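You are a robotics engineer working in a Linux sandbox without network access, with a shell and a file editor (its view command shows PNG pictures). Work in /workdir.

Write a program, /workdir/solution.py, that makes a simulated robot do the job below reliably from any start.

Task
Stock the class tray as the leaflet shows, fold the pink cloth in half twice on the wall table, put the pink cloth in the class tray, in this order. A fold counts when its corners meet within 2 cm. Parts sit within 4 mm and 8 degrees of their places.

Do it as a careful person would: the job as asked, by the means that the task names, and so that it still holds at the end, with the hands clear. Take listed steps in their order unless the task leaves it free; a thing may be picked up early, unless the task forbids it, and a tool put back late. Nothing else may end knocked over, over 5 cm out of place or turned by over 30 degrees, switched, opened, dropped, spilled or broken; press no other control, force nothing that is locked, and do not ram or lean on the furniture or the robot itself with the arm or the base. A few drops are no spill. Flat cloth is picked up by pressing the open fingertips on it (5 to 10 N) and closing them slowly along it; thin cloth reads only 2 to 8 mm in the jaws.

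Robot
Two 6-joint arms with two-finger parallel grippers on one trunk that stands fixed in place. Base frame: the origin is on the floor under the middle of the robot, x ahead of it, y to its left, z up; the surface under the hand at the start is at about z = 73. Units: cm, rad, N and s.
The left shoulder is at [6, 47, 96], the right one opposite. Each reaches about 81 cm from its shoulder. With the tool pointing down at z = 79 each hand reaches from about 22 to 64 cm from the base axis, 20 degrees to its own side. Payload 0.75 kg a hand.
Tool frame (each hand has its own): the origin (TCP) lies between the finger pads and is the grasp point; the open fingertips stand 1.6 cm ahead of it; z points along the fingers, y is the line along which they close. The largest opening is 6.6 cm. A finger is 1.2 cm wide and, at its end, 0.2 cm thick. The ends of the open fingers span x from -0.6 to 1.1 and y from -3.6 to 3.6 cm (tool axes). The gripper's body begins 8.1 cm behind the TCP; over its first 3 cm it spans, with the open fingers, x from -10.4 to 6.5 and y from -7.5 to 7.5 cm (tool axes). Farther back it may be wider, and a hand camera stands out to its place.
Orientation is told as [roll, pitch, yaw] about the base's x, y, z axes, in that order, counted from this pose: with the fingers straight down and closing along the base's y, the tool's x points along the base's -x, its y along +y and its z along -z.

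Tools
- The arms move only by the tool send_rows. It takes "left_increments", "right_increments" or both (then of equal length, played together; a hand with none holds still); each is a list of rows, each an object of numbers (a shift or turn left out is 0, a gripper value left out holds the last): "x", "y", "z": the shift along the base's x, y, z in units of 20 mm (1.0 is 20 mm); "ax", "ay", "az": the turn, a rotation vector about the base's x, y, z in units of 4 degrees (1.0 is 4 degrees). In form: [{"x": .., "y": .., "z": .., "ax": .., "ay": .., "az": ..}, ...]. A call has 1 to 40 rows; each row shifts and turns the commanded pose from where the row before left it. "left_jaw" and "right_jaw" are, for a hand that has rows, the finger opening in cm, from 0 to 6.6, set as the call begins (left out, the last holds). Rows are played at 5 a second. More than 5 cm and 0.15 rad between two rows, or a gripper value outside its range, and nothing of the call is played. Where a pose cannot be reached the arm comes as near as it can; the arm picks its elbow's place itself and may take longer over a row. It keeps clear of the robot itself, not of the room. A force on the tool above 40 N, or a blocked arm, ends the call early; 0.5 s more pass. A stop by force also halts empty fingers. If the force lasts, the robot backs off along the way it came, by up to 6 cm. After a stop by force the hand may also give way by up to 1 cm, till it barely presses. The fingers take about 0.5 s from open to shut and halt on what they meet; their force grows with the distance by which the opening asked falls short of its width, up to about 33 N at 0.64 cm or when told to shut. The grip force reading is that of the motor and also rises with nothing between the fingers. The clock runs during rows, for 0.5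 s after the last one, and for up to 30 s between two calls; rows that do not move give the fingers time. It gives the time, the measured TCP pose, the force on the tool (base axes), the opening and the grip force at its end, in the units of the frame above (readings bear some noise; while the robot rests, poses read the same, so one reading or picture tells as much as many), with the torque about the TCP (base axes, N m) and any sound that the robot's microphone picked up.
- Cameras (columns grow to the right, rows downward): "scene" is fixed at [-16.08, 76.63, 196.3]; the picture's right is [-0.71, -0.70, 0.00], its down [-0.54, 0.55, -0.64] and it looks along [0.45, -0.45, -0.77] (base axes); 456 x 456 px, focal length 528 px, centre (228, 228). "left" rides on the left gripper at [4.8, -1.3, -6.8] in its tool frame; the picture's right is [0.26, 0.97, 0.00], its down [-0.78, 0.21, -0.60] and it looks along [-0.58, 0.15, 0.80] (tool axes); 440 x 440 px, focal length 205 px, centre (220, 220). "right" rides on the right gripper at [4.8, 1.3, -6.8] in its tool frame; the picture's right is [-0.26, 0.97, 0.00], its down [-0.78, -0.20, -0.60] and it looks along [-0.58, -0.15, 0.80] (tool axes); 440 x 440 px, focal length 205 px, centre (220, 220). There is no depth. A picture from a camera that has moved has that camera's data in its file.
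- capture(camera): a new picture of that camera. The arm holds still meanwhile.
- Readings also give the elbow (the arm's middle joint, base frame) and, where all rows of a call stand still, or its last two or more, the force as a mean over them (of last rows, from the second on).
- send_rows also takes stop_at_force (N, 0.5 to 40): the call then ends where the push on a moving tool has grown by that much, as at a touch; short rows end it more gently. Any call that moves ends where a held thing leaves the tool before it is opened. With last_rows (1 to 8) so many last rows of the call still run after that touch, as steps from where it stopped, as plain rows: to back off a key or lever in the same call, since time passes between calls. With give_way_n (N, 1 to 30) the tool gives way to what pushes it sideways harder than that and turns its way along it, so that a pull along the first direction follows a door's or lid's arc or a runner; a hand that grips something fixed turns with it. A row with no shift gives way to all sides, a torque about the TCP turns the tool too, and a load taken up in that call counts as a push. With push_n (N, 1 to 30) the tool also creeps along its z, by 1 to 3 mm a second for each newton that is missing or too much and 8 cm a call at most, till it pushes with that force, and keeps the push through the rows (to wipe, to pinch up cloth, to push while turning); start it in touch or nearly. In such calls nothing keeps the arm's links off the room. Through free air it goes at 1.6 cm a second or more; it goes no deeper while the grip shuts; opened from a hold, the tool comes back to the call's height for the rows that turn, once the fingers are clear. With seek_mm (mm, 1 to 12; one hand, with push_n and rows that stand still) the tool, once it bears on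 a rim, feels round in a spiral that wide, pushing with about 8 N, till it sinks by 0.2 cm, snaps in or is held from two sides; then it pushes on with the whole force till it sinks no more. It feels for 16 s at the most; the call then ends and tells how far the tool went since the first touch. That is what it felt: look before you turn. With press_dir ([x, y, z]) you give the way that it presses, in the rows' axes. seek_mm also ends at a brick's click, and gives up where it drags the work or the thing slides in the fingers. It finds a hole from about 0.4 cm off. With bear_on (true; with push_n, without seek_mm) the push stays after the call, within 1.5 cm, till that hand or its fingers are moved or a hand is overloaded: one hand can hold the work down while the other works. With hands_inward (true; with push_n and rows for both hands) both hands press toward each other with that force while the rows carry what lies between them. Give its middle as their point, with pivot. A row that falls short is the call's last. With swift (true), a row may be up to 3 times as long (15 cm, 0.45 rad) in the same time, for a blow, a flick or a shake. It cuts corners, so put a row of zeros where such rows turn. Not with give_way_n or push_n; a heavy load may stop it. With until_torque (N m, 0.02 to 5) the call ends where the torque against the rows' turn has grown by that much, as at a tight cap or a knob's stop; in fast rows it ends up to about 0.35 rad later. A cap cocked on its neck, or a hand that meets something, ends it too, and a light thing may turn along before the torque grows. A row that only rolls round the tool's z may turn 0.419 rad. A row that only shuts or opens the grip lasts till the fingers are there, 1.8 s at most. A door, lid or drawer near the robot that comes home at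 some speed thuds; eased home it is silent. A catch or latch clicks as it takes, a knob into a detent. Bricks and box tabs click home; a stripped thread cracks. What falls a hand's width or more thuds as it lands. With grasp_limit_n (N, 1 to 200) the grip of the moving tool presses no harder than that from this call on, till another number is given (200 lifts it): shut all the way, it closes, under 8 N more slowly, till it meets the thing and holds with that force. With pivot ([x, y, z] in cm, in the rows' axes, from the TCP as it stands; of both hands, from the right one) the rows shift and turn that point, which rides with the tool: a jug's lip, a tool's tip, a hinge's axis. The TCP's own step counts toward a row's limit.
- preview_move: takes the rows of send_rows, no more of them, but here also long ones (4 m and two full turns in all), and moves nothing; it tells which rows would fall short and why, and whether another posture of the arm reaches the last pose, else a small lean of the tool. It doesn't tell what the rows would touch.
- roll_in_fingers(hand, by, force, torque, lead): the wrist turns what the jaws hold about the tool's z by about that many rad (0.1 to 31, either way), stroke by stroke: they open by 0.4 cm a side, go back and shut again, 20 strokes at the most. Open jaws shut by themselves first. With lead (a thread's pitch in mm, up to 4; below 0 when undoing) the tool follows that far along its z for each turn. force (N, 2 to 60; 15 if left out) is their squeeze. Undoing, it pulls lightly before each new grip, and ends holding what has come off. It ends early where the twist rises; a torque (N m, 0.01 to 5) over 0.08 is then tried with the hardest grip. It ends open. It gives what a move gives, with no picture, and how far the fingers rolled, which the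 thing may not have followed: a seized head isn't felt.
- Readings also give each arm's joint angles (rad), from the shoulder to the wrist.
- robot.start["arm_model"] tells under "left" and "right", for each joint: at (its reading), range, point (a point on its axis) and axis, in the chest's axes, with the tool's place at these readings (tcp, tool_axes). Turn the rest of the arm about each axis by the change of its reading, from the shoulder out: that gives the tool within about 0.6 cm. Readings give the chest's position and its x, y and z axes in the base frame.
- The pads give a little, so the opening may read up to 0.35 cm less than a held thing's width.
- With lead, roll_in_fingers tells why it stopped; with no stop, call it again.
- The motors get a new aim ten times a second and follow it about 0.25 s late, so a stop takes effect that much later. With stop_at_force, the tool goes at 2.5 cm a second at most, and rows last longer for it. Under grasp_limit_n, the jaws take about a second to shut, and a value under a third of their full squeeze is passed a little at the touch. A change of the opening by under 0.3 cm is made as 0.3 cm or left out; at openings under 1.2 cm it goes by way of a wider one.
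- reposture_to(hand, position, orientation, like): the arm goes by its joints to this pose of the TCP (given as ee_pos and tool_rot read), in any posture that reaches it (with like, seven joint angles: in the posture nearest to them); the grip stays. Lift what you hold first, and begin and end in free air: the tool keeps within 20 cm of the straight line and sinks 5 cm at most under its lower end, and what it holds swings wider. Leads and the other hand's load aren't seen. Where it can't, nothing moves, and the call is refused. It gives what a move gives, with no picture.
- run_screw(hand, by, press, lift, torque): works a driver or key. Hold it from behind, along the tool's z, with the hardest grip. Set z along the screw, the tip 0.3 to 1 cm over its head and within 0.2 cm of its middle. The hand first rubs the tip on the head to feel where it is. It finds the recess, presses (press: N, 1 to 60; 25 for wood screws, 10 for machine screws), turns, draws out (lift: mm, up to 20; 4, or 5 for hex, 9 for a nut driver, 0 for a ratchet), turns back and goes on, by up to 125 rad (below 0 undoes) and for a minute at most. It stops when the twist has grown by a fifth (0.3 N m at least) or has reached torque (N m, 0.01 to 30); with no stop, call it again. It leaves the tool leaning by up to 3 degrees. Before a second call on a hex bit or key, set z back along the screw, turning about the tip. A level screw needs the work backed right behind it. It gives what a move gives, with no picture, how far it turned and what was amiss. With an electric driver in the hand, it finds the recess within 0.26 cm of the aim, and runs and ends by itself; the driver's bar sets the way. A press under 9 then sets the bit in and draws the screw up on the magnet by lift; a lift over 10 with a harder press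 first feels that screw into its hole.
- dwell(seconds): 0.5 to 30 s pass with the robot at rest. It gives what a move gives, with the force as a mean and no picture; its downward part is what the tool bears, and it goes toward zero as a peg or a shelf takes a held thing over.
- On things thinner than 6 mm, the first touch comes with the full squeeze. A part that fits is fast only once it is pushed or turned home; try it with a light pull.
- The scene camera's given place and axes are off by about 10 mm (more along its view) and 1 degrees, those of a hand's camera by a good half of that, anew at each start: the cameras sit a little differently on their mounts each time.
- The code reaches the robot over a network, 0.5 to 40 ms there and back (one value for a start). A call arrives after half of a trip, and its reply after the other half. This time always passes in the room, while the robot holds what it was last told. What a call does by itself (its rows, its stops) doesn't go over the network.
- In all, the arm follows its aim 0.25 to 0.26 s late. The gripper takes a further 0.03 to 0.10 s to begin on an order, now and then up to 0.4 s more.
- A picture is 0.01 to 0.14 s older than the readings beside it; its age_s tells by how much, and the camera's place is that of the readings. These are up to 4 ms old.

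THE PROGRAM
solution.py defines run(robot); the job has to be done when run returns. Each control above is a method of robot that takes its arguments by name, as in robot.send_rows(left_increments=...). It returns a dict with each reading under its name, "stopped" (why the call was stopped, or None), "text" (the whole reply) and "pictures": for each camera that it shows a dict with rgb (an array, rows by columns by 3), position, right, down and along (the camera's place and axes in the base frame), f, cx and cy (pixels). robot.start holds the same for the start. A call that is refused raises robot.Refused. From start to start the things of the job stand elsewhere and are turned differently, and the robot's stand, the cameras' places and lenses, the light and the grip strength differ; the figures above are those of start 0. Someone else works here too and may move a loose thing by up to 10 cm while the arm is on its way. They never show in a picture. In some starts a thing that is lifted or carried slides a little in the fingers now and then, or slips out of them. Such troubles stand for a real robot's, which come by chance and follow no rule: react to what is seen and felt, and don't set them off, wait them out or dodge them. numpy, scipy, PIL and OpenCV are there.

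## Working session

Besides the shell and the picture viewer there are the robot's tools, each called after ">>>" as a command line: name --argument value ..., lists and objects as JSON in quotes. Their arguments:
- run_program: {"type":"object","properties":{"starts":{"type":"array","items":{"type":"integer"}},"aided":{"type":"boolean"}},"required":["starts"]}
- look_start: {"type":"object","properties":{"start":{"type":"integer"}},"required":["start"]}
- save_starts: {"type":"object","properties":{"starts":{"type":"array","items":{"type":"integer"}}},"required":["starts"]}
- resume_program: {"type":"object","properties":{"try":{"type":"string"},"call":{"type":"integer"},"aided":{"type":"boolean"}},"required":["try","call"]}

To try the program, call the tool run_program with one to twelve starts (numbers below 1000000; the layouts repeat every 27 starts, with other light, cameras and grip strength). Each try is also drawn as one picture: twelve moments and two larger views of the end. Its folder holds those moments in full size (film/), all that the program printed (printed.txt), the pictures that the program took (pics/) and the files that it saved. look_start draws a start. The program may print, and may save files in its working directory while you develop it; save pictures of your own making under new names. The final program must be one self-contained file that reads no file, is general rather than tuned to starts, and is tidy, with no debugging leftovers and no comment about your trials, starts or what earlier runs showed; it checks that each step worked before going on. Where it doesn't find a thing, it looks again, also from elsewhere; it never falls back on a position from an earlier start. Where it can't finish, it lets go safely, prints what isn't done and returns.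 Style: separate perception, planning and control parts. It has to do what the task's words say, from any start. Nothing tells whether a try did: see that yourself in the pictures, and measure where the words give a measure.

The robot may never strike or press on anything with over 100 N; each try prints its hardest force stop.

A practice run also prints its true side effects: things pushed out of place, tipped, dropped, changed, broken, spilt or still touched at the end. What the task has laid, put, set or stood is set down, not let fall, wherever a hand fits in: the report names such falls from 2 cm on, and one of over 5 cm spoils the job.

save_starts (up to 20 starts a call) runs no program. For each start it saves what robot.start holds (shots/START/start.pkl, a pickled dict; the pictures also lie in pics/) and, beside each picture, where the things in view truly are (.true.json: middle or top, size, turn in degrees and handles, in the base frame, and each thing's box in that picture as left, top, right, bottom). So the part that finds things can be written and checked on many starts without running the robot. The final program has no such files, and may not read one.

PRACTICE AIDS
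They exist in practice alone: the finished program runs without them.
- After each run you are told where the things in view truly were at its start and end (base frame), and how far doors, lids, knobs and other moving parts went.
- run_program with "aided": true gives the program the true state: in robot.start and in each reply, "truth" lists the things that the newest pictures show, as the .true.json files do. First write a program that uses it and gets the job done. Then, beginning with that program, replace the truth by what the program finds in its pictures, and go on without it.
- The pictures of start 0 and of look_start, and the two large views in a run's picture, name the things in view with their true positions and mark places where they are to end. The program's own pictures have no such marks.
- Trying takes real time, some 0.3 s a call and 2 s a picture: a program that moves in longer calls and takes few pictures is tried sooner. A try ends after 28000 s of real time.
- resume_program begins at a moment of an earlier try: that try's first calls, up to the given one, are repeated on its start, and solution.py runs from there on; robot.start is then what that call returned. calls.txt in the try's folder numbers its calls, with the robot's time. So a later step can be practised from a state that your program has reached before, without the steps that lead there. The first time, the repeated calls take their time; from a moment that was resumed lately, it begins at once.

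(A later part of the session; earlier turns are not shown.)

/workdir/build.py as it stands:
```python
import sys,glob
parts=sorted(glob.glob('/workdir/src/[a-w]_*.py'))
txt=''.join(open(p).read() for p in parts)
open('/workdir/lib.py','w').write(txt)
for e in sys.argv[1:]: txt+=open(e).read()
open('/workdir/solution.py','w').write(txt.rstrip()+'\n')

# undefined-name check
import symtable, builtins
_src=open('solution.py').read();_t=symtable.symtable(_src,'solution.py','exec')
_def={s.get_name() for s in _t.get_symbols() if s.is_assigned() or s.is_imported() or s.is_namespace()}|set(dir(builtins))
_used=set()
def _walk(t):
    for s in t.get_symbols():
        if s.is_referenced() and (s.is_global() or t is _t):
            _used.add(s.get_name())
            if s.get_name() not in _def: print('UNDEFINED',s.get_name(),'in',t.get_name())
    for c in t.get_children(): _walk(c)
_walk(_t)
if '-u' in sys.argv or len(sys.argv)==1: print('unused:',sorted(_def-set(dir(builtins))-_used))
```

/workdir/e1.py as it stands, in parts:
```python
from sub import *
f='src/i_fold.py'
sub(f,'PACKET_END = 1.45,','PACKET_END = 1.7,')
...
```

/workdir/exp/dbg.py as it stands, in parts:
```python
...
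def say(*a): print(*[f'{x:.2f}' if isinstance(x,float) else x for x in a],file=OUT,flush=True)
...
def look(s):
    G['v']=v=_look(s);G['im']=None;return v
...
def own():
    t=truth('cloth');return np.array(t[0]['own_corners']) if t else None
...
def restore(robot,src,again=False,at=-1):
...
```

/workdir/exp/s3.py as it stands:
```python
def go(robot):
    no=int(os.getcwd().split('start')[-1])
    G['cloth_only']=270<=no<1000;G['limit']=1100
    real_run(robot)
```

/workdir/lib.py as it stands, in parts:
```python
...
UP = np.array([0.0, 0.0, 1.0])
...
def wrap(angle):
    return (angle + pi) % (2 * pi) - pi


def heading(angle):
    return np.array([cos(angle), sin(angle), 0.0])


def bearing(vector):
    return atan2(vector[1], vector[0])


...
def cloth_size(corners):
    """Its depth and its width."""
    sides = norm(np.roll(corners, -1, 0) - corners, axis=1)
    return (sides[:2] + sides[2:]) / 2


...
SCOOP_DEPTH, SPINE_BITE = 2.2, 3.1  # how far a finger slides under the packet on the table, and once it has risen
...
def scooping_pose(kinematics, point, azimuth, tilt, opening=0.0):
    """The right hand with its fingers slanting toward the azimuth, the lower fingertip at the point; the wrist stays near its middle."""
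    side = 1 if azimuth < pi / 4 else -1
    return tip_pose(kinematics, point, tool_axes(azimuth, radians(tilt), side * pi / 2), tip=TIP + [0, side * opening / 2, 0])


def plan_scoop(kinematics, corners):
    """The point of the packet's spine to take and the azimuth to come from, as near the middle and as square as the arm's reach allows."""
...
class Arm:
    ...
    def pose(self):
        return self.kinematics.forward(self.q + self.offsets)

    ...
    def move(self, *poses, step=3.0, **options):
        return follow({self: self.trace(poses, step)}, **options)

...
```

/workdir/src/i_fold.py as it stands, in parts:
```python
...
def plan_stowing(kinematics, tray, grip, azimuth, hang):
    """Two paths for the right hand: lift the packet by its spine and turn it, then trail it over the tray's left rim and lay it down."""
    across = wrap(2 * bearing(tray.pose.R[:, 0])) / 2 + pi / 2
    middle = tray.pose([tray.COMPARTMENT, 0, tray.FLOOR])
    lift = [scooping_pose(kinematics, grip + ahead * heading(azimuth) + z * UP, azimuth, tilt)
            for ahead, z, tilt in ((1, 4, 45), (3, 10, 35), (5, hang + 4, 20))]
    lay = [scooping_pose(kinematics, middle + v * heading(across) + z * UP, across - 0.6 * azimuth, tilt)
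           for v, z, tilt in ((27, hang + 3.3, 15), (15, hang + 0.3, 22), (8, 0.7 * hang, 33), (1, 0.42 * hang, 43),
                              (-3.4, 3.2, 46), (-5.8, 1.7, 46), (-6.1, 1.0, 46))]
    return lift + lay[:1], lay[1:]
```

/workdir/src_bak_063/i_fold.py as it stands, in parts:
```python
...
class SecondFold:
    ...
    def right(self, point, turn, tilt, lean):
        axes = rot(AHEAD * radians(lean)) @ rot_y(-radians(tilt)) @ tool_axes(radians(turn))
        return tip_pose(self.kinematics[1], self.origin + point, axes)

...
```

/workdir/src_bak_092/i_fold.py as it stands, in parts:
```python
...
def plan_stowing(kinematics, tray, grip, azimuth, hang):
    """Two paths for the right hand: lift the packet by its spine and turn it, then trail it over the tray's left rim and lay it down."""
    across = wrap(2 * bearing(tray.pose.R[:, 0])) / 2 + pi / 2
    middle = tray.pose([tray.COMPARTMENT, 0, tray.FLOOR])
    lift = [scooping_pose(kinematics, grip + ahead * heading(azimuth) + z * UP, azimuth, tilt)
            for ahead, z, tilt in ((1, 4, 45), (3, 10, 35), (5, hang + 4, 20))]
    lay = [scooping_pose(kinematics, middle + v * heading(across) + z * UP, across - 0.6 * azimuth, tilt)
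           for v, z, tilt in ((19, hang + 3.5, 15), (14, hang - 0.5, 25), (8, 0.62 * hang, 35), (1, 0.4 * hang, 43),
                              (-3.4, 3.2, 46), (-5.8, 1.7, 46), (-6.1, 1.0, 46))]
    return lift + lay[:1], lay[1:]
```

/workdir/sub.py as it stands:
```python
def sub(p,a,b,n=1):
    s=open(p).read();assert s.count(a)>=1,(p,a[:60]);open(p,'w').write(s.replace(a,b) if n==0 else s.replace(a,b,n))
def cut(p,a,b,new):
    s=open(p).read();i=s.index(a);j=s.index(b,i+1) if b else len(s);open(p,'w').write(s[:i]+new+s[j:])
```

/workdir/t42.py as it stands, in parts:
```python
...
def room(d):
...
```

```bash
cd /workdir; grep -h "P .* stow" runs/088_*/out.txt runs/089_*/out.txt | cut -c1-130 | head -48; cat t80.py | head -20; python t80.py 097
```

```text
P 205 stow 1.5 18.8 1.4 | 1.6 18.6 1.6 | 1.8 18.6 2.0 | 1.7 19.2 1.8 spread 0.7 0.39 tip [-0.28 19.08 17.76]
P 207 stow 3.2 9.2 0.3 | 3.7 8.9 0.2 | 4.0 8.5 0.1 | 3.6 9.1 0.3 spread 1.1 0.39 tip [ 0.25 -6.2   1.3 ]
P 203 stow 2.3 20.5 2.2 | 3.0 20.0 2.7 | 2.8 18.7 2.8 | 2.5 20.4 2.6 spread 2.0 0.24 tip [-0.45 18.92 17.63]
P 205 stow 4.2 8.6 0.5 | 5.0 8.1 0.5 | 5.1 7.5 0.4 | 4.4 8.4 0.6 spread 1.4 0.24 tip [ 0.3  -6.25  1.56]
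P 223 stow 3.1 20.1 2.1 | 3.3 19.5 1.8 | 2.4 18.7 2.4 | 3.3 19.9 2.6 spread 1.6 0.24 tip [ 0.09 18.51 16.97]
P 225 stow 6.9 7.6 0.7 | 7.0 7.6 0.6 | 6.7 6.9 0.5 | 7.1 7.1 0.7 spread 0.8 0.24 tip [ 0.08 -6.23  1.59]
P 208 stow 2.8 19.7 2.2 | 2.5 19.4 2.3 | 2.8 19.3 2.7 | 3.2 19.9 2.9 spread 1.0 0.23 tip [ 0.26 19.   17.9 ]
P 210 stow 4.8 7.9 0.1 | 4.5 7.7 0.0 | 4.8 7.3 0.0 | 4.9 7.5 0.2 spread 0.6 0.23 tip [ 0.23 -5.95  1.51]
P 207 stow 2.2 21.1 2.8 | 1.4 20.7 2.5 | 1.5 20.5 3.0 | 2.2 21.2 3.0 spread 1.1 0.26 tip [-0.83 18.74 18.06]
P 209 stow 4.6 8.7 0.4 | 4.5 8.7 0.3 | 4.5 8.3 0.2 | 4.6 8.6 0.5 spread 0.5 0.26 tip [ 0.6  -6.13  1.53]
P 205 stow 3.7 19.2 2.1 | 4.1 17.9 2.7 | 4.5 17.2 3.1 | 4.1 19.9 2.7 spread 2.8 0.24 tip [ 0.01 19.06 17.46]
P 207 stow 5.5 8.4 0.8 | 5.8 7.7 0.7 | 6.3 7.4 0.3 | 5.6 8.1 0.9 spread 1.4 0.24 tip [-0.15 -6.12  1.27]
P 221 stow 5.1 21.3 2.0 | 4.1 20.8 2.3 | 3.0 20.3 2.8 | 5.4 21.6 2.7 spread 2.7 0.24 tip [ 0.37 18.95 17.64]
P 223 stow 6.2 9.2 0.4 | 5.4 8.8 0.3 | 5.0 8.3 0.2 | 6.4 8.8 0.4 spread 1.5 0.24 tip [ 0.04 -6.16  1.34]
P 219 stow 1.4 21.6 2.4 | 2.4 21.5 2.3 | 2.1 20.4 2.4 | 2.2 21.6 2.7 spread 1.4 0.22 tip [-0.33 18.91 16.95]
P 221 stow 3.5 7.6 0.6 | 4.5 7.6 0.5 | 4.5 7.2 0.4 | 4.3 7.2 0.6 spread 1.1 0.22 tip [ 0.14 -6.24  1.36]
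P 199 stow 5.4 19.2 0.8 | 5.5 18.9 1.4 | 4.2 17.0 2.1 | 5.8 19.4 1.9 spread 2.9 0.34 tip [ 1.47 18.84 17.29]
P 201 stow 7.0 8.5 0.6 | 7.0 7.8 0.5 | 7.5 6.6 0.5 | 7.0 7.5 0.7 spread 2.0 0.36 tip [-0.5  -6.1   1.45]
P 203 stow 5.1 20.9 2.3 | 4.9 20.6 2.7 | 5.2 20.2 3.0 | 5.6 21.2 3.0 spread 1.1 0.24 tip [ 0.49 19.07 17.38]
P 205 stow 5.6 8.4 0.7 | 5.9 7.8 0.7 | 6.0 7.3 0.6 | 5.8 8.1 0.8 spread 1.2 0.24 tip [-0.16 -6.07  1.44]
P 205 stow 6.7 18.3 2.7 | 6.0 18.1 3.2 | 7.7 18.8 4.4 | 6.3 18.7 3.2 spread 2.2 0.27 tip [ 1.96 18.57 17.65]
P 207 stow 7.5 7.3 0.9 | 6.7 7.2 0.6 | 7.3 6.0 0.4 | 7.4 6.9 0.9 spread 1.4 0.29 tip [-0.84 -6.09  1.22]
P 204 stow 4.5 20.4 2.7 | 4.9 19.3 3.4 | 4.0 18.7 3.3 | 4.9 19.9 3.2 spread 1.9 0.22 tip [ 1.36 18.78 17.48]
P 206 stow 5.3 7.4 0.5 | 5.7 6.3 0.4 | 4.9 6.2 0.3 | 5.7 6.9 0.5 spread 1.3 0.22 tip [-0.23 -6.16  1.53]
P 718 stow 1.8 19.6 2.3 | 1.7 19.4 2.5 | 2.1 19.4 3.3 | 2.6 20.0 2.8 spread 1.1 0.37 tip [-1.11 19.01 17.81]
P 720 stow 3.5 8.4 0.8 | 4.3 8.1 0.7 | 4.5 7.5 0.6 | 3.8 8.3 0.8 spread 1.4 0.37 tip [ 0.48 -6.13  1.54]
P 742 stow 0.6 21.4 1.9 | 1.1 21.0 2.3 | 1.2 20.3 2.9 | 1.4 20.8 2.3 spread 1.6 0.35 tip [-0.56 18.81 18.25]
P 744 stow 3.5 8.9 -0.3 | 3.8 8.4 -0.3 | 3.9 7.7 -0.4 | 4.0 8.5 -0.2 spread 1.3 0.35 tip [ 0.07 -6.14  1.44]
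P 689 stow 2.7 20.1 2.0 | 2.9 20.1 1.7 | 3.0 19.6 2.2 | 3.0 20.2 2.5 spread 0.8 0.24 tip [-0.47 19.09 16.99]
P 691 stow 5.4 7.7 0.6 | 5.8 7.7 0.5 | 5.7 7.4 0.4 | 5.6 7.3 0.6 spread 0.5 0.24 tip [ 0.33 -6.29  1.51]
P 659 stow 4.1 19.1 1.9 | 4.1 18.7 1.6 | 3.6 18.1 2.7 | 4.7 19.7 2.5 spread 2.0 0.23 tip [ 0.22 19.05 17.  ]
P 661 stow 7.0 6.9 -0.1 | 6.8 7.2 -0.1 | 6.7 6.0 -0.2 | 7.0 6.5 0.0 spread 1.2 0.23 tip [ 0.14 -6.04  1.33]
P 742 stow 5.2 20.3 2.6 | 4.9 20.3 2.4 | 4.5 19.2 3.0 | 5.3 20.5 2.9 spread 1.5 0.26 tip [ 1.5  19.02 17.84]
P 744 stow 5.6 8.0 0.4 | 5.0 8.2 0.4 | 4.8 7.4 0.3 | 5.6 7.8 0.5 spread 1.0 0.26 tip [-0.35 -6.2   1.58]
P 675 stow 5.4 21.1 2.8 | 5.5 21.1 3.3 | 5.8 20.9 4.1 | 5.9 21.4 3.5 spread 1.4 0.33 tip [ 0.58 19.03 17.87]
P 677 stow 7.0 8.1 0.3 | 6.9 7.6 0.1 | 6.9 6.9 0.1 | 7.0 7.8 0.4 spread 1.2 0.33 tip [ 0.09 -6.33  1.43]
P 677 stow 4.2 18.5 1.7 | 4.2 18.4 2.3 | 4.3 18.2 2.6 | 4.9 19.2 2.4 spread 1.2 0.34 tip [ 1.06 18.99 17.78]
P 679 stow 4.4 8.1 0.1 | 4.8 7.3 0.1 | 4.9 7.0 0.0 | 4.7 7.7 0.2 spread 1.2 0.38 tip [-0.44 -6.29  1.41]
P 675 stow 5.8 21.5 3.2 | 5.6 21.6 2.7 | 5.5 20.5 3.7 | 6.0 21.4 3.7 spread 1.5 0.22 tip [ 1.69 19.06 17.83]
P 677 stow 6.4 7.5 0.3 | 6.5 7.7 0.2 | 6.3 6.7 0.1 | 6.5 7.0 0.4 spread 1.0 0.22 tip [-0.37 -6.09  1.55]
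P 710 stow 6.5 20.2 3.0 | 6.3 20.0 3.5 | 6.3 19.7 4.0 | 7.0 20.4 3.7 spread 1.1 0.25 tip [ 0.91 19.07 18.21]
P 712 stow 7.5 7.7 0.2 | 7.6 6.7 0.2 | 7.4 6.4 0.1 | 7.6 7.3 0.3 spread 1.3 0.25 tip [-0.18 -6.15  1.33]
P 651 stow 6.4 18.1 3.1 | 6.5 17.9 3.1 | 5.3 17.0 5.4 | 6.4 20.2 2.9 spread 4.2 0.23 tip [ 1.77 18.91 17.7 ]
P 653 stow 9.2 7.0 0.7 | 8.7 7.0 0.6 | 8.5 4.4 0.6 | 7.4 8.2 0.6 spread 4.0 0.23 tip [-0.41 -6.06  1.49]
P 680 stow 1.1 23.7 4.0 | 1.3 23.7 4.2 | 1.7 23.9 5.0 | 1.1 24.3 4.8 spread 1.2 0.23 tip [ 2.47 18.72 17.85]
P 682 stow 5.8 7.2 0.6 | 5.8 7.0 0.5 | 6.3 6.3 0.4 | 5.9 6.9 0.7 spread 1.0 0.23 tip [-0.71 -6.34  1.53]
P 714 stow 4.5 20.1 2.7 | 4.4 20.0 2.6 | 4.1 19.6 3.1 | 4.8 20.0 3.3 spread 0.8 0.23 tip [ 1.36 19.03 17.87]
P 716 stow 5.4 6.6 0.2 | 5.7 6.6 0.1 | 5.4 6.1 0.0 | 5.6 6.2 0.2 spread 0.6 0.23 tip [-0.3  -6.26  1.41]
import sys,glob,re,numpy as np
np.set_printoptions(precision=1,suppress=True,linewidth=190,sign=' ',floatmode='fixed')
def C(l): return np.array([list(map(float,x.split()[-3:] if i<3 else x.split()[:3])) for i,x in enumerate(l.split('|'))])
R=[]
for f in sorted(sum([glob.glob(f'runs/{r}_start*/out.txt') for r in sys.argv[1:]],[])):
    L=open(f).read().split('\n');g=lambda k:[l for l in L if re.match(r'P \d+ '+k,l) and '|' in l]
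    s=[l for l in L if l.startswith('stowed') and '|' in l]
    if not(s and g('done') and g('spine') and g('stow')): continue
    d=C(g('done')[-1]);u=C(g('under')[-1]);sp=C(g('spine')[-1]);h=C(g('stow')[0]);b=C(s[-1]);l=g('stow')[0]
    tip=np.array(list(map(float,l.split('tip')[1].replace('[',' ').replace(']',' ').split()[:3])))
    hl=np.linalg.norm(h-tip,axis=1);a=C(g('under')[0])
    w=float(g('spine')[-1].split('tip')[0].split()[-1])
    R.append((b[2,1]-b[3,1]-d[2,0]+d[3,0],f[5:8]+'_'+f.split('start')[1].split('/')[0].ljust(4),len(g('spine')),w,'strip',np.array([a[0,1]-a[3,1],a[1,1]-a[2,1]]),'table',d[:3,0]-d[3,0],'spine',sp[:3,0]-sp[3,0],'A3',sp[3,0].round(1),'hang',hl[:3]-hl[3],hl[3].round(1),'tray',b[:3,1]-b[3,1]))
R.sort(key=lambda r:r[0]);print(len(R))
for r in R[:14]+R[-3:]: print(f'{r[0]:.1f}',*r[1:])
11
-1.3 097_465  1 0.24 strip [-0.2  0.3] table [ 0.8  0.5  0.9] spine [ 0.9  0.6  0.6] A3 16.3 hang [ 0.5  0.3 -0.2] 14.9 tray [ 0.4  0.0 -0.4]
-1.1 097_459  1 0.25 strip [-0.7  0.3] table [ 0.8  0.9  1.0] spine [ 0.8  0.9  1.0] A3 15.1 hang [ 0.5  0.8  0.2] 15.1 tray [ 0.6  0.4 -0.1]
-1.1 097_463  1 0.24 strip [-0.1  0.2] table [ 0.4  0.3  0.8] spine [ 0.4  0.6  0.6] A3 15.8 hang [ 0.3  0.3 -0.2] 15.3 tray [ 0.3  0.4 -0.3]
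-1.0 097_462  4 0.24 strip [-0.2  0.2] table [ 0.4  0.8  1.0] spine [ 0.3  1.0  0.9] A3 15.0 hang [ 0.2  0.5  0.0] 15.0 tray [ 0.4  1.0  0.0]
-1.0 097_470  1 0.25 strip [-0.1  0.3] table [ 0.4  0.7  0.8] spine [ 0.4  0.9  0.5] A3 16.5 hang [ 0.3  0.4 -0.1] 15.3 tray [ 0.3  0.6 -0.2]
-1.0 097_469  1 0.26 strip [-0.1  0.2] table [ 0.4  0.5  0.6] spine [ 0.4  0.5  0.3] A3 16.7 hang [ 0.6  0.4  0.0] 15.3 tray [ 0.3 -0.1 -0.4]
-0.8 097_461  1 0.24 strip [ 0.1  0.7] table [ 0.3  0.3  0.3] spine [ 0.3  0.4  0.3] A3 15.6 hang [ 0.4  0.4 -0.2] 14.6 tray [ 0.4  0.1 -0.5]
-0.8 097_467  1 0.27 strip [-0.6  0.3] table [ 0.6  0.0  0.6] spine [ 0.6  0.1  0.4] A3 15.9 hang [ 0.3  0.3 -0.3] 15.2 tray [ 0.2  0.1 -0.2]
-0.7 097_468  1 0.25 strip [ 0.1  0.3] table [ 0.3  0.1  0.3] spine [ 0.3  0.3  0.3] A3 16.4 hang [ 0.4  0.3 -0.3] 15.5 tray [ 0.3  0.3 -0.4]
-0.5 097_464  1 0.26 strip [-0.4  0.3] table [ 0.4 -0.3  0.0] spine [ 0.3 -0.3  0.0] A3 16.4 hang [ 0.1 -0.2 -0.5] 15.6 tray [ 0.3 -0.3 -0.5]
-0.3 097_466  1 0.4 strip [ 0.3  0.7] table [ 0.7  1.2  0.5] spine [ 0.7  1.2  0.2] A3 16.3 hang [ 0.7  0.9 -0.9] 15.5 tray [ 0.7  0.8  0.2]
-0.7 097_468  1 0.25 strip [ 0.1  0.3] table [ 0.3  0.1  0.3] spine [ 0.3  0.3  0.3] A3 16.4 hang [ 0.4  0.3 -0.3] 15.5 tray [ 0.3  0.3 -0.4]
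-0.5 097_464  1 0.26 strip [-0.4  0.3] table [ 0.4 -0.3  0.0] spine [ 0.3 -0.3  0.0] A3 16.4 hang [ 0.1 -0.2 -0.5] 15.6 tray [ 0.3 -0.3 -0.5]
-0.3 097_466  1 0.4 strip [ 0.3  0.7] table [ 0.7  1.2  0.5] spine [ 0.7  1.2  0.2] A3 16.3 hang [ 0.7  0.9 -0.9] 15.5 tray [ 0.7  0.8  0.2]
```

```bash
cd /workdir; cat > exp/s5.py <<'E'
def variant(name,hang):
    tail=[(-3.4,3.2,46,0),(-5.8,1.7,46,0),(-6.1,1.0,46,0)]
    if name=='new': return [(27,hang+3.3,15,0),(15,hang+0.3,22,0),(8,0.7*hang,33,0),(1,0.42*hang,43,0)]+tail
    if name=='old': return [(19,hang+3.5,15,0),(14,hang-0.5,25,0),(8,0.62*hang,35,0),(1,0.4*hang,43,0)]+tail
    if name=='off': return [(21,hang+3.5,15,3),(15,hang+0.3,22,3),(8,0.66*hang,33,1.7),(1,0.42*hang,43,0.3)]+tail
    if name=='in': return [(12,hang+4.5,15,2),(7.5,hang+1.0,22,2),(3,0.7*hang,33,1.2),(-1,0.4*hang,43,0.3)]+tail
def lays(st,corners,azimuth,names,first=True):
    arm,tray=st.right,st.room.tray
    hang=cloth_size(corners)[0]-SPINE_BITE
    across = wrap(2 * bearing(tray.pose.R[:, 0])) / 2 + pi / 2
    middle = tray.pose([tray.COMPARTMENT, 0, tray.FLOOR]);O=tray.pose([tray.COMPARTMENT,0,0])
    P=lambda v,z,tilt,u:scooping_pose(arm.kinematics, middle + v * heading(across) + z * UP+u*heading(across-pi/2), across - 0.6 * azimuth, tilt)
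    for i,name in enumerate(names):
        K=variant(name,hang)
        if i: arm.move(P(-4,5,44,0),P(3,0.8*hang+2,30,0),P(8,hang+5,18,0),step=1.8)
        arm.move(P(*K[0]),step=1.2)
        arm.move(*[P(*k) for k in K[1:]],step=1.2)
        arm.look();c=own();d=(c-c[3])[:3]
        say('L',name,'along',d[:,1],'side',d[:,0],'A3',(c[3]-O)[:2],f'{norm(c[:,None]-c,axis=2).max():.1f}',arm.width)
def go(robot):
    st,folder,corners=restore(robot,'097',again=True,at=-1)
    lays(st,corners,plan_scoop(st.right.kinematics,corners)[1],['new','off','old','new','off','old'])
E
python build.py exp/dbg.py exp/s3.py exp/s5.py
```

```text
(no output)
```

>>> resume_program --try "097_start470" --call 205 --aided true

```text
start 470: the program ran to its end; ended at 370 s after 23 calls; force stops 0; side effects: class cloth is still touched; picture: runs/102_start470/film.png
truly, at the start (base frame, cm): class tray middle [49.5, -26.5, 76.4], turned -91.0 degrees; ribbon spool middle [32.8, 58.8, 73.9], turned -67.0 degrees; ribbon spool middle [41.3, 57.9, 73.9], turned 71.0 degrees; ribbon spool middle [29.8, 48.5, 74.2], turned 97.0 degrees; ribbon spool middle [67.4, 44.4, 73.9], turned 114.0 degrees; ribbon spool middle [36.9, 45.5, 74.5], turned -173.0 degrees; stamen tube middle [56.1, 43.2, 77.0], turned -44.0 degrees; stamen tube middle [46.2, 46.2, 77.0], turned 144.0 degrees; stamen tube middle [61.6, 50.9, 77.0], turned -179.0 degrees; stamen tube middle [47.2, 30.2, 76.4], turned 177.0 degrees; tint pot middle [32.6, 31.5, 74.3], turned -171.0 degrees; tint pot middle [56.9, 56.0, 75.1], turned -115.0 degrees; pink cloth middle [44.3, 8.7, 73.1], its own corners [[29.0, 24.0, 73.1], [31.8, -9.1, 73.1], [59.3, -6.2, 73.1], [56.8, 25.8, 73.1]], 99%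 lying open; wall table top [51.1, 10.0, 73.0], turned -90.0 degrees; class tray top [43.7, -26.5, 73.5], turned -91.0 degrees; parts board middle [47.2, 44.5, 74.1], turned -90.0 degrees
truly, at the end (base frame, cm): class tray middle [49.5, -26.5, 76.4], turned -91.0 degrees; ribbon spool middle [32.8, 58.8, 73.9], turned -67.0 degrees; ribbon spool middle [41.3, 57.9, 73.9], turned 71.0 degrees; ribbon spool middle [29.8, 48.5, 74.2], turned 97.0 degrees; ribbon spool middle [67.4, 44.4, 73.9], turned 114.0 degrees; ribbon spool middle [36.9, 45.5, 74.5], turned -173.0 degrees; stamen tube middle [56.1, 43.2, 77.0], turned -44.0 degrees; stamen tube middle [46.2, 46.2, 77.0], turned 144.0 degrees; stamen tube middle [61.6, 50.9, 77.0], turned -179.0 degrees; stamen tube middle [47.2, 30.2, 76.4], turned 177.0 degrees; tint pot middle [32.6, 31.5, 74.3], turned -171.0 degrees; tint pot middle [56.9, 56.0, 75.1], turned -115.0 degrees; pink cloth middle [43.0, -26.7, 74.0], its own corners [[49.0, -18.6, 73.7], [48.0, -18.5, 73.7], [47.7, -18.8, 73.6], [49.1, -18.9, 73.8]], 23% lying open; wall table top [51.1, 10.0, 73.0], turned -90.0 degrees; class tray top [43.7, -26.5, 73.5], turned -91.0 degrees; parts board middle [47.2, 44.5, 74.1], turned -90.0 degrees
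```

```bash
cd /workdir; cat runs/102_start470/out.txt
```

```text
L new along [ 0.2  0.4 -0.3] side [-0.1 -0.4 -0.5] A3 [5.04 6.95] 0.7 0.24
L off along [ 0.2  0.2 -0.2] side [-0.1 -0.5 -1. ] A3 [5.24 7.55] 1.0 0.24
L old along [0.3 0.4 0. ] side [ 0.  -0.9 -1.2] A3 [5.24 7.35] 1.2 0.24
L new along [ 0.3  0.4 -0.1] side [-0.1 -0.8 -1.1] A3 [5.24 7.55] 1.1 0.24
L off along [ 0.2  0.2 -0.1] side [-0.1 -0.6 -1. ] A3 [5.34 7.55] 1.0 0.24
L old along [0.3 0.4 0.1] side [-0.1 -1.1 -1.4] A3 [5.54 7.45] 1.4 0.24
end 23 370.40 364.35 0.81
```

```bash
cd /workdir; python - <<'E'
from sub import *
sub('src/i_fold.py',"((27, hang + 3.3, 15), (15, hang + 0.3, 22), (8, 0.7 * hang, 33), (1, 0.42 * hang, 43),","((19, hang + 3.5, 15), (14, hang - 0.5, 25), (8, 0.62 * hang, 35), (1, 0.4 * hang, 43),")
sub('exp/s3.py',"270<=no<1000","270<=no<1000 and no!=460")
E
diff src/i_fold.py src_bak_092/i_fold.py; python build.py exp/dbg.py exp/s3.py; python -c "print([(n,n%27) for n in (460,2039,2041,3011,3013,3002,3003,3007,3017,3019,3010,3021)])"
```

```text
7c7
< OVERHANG, CREASE_Y, CREASE_YAW, PACKET_END = 1.7, 3.2, radians(3), 53.0
---
> OVERHANG, CREASE_Y, CREASE_YAW, PACKET_END = 1.45, 3.2, radians(3), 53.0
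9c9
< FLAP = np.array([2.8, 3.8, -2.2])  # where the open corner comes to lie, from the left fingertips that let it go
---
> FLAP = np.array([3.1, 3.8, -2.2])  # where the open corner comes to lie, from the left fingertips that let it go
75c75
<     end = np.array([table_front - OVERHANG - 0.2 + PINCH_INSET + span, CREASE_Y, CLOTH_Z])
---
>     end = np.array([table_front - OVERHANG - 0.35 + PINCH_INSET + span, CREASE_Y, CLOTH_Z])
97c97
<     under = [(-1.7, -0.3, -2.9, 43, 1), (-1.5, -1.8, -2.9, 43, 1), (-1.25, -1.8, -0.6, 46, 1), (-0.9, -2.1, 0.4, EDGE_TILT, 0.5),
---
>     under = [(-1.7, -0.3, -2.9, 43, 1), (-1.6, -1.8, -2.9, 43, 1), (-1.4, -2.0, -0.6, 46, 1), (-1.0, -2.4, 0.4, EDGE_TILT, 0.5),
[(460, 1), (2039, 14), (2041, 16), (3011, 14), (3013, 16), (3002, 5), (3003, 6), (3007, 10), (3017, 20), (3019, 22), (3010, 13), (3021, 24)]
```

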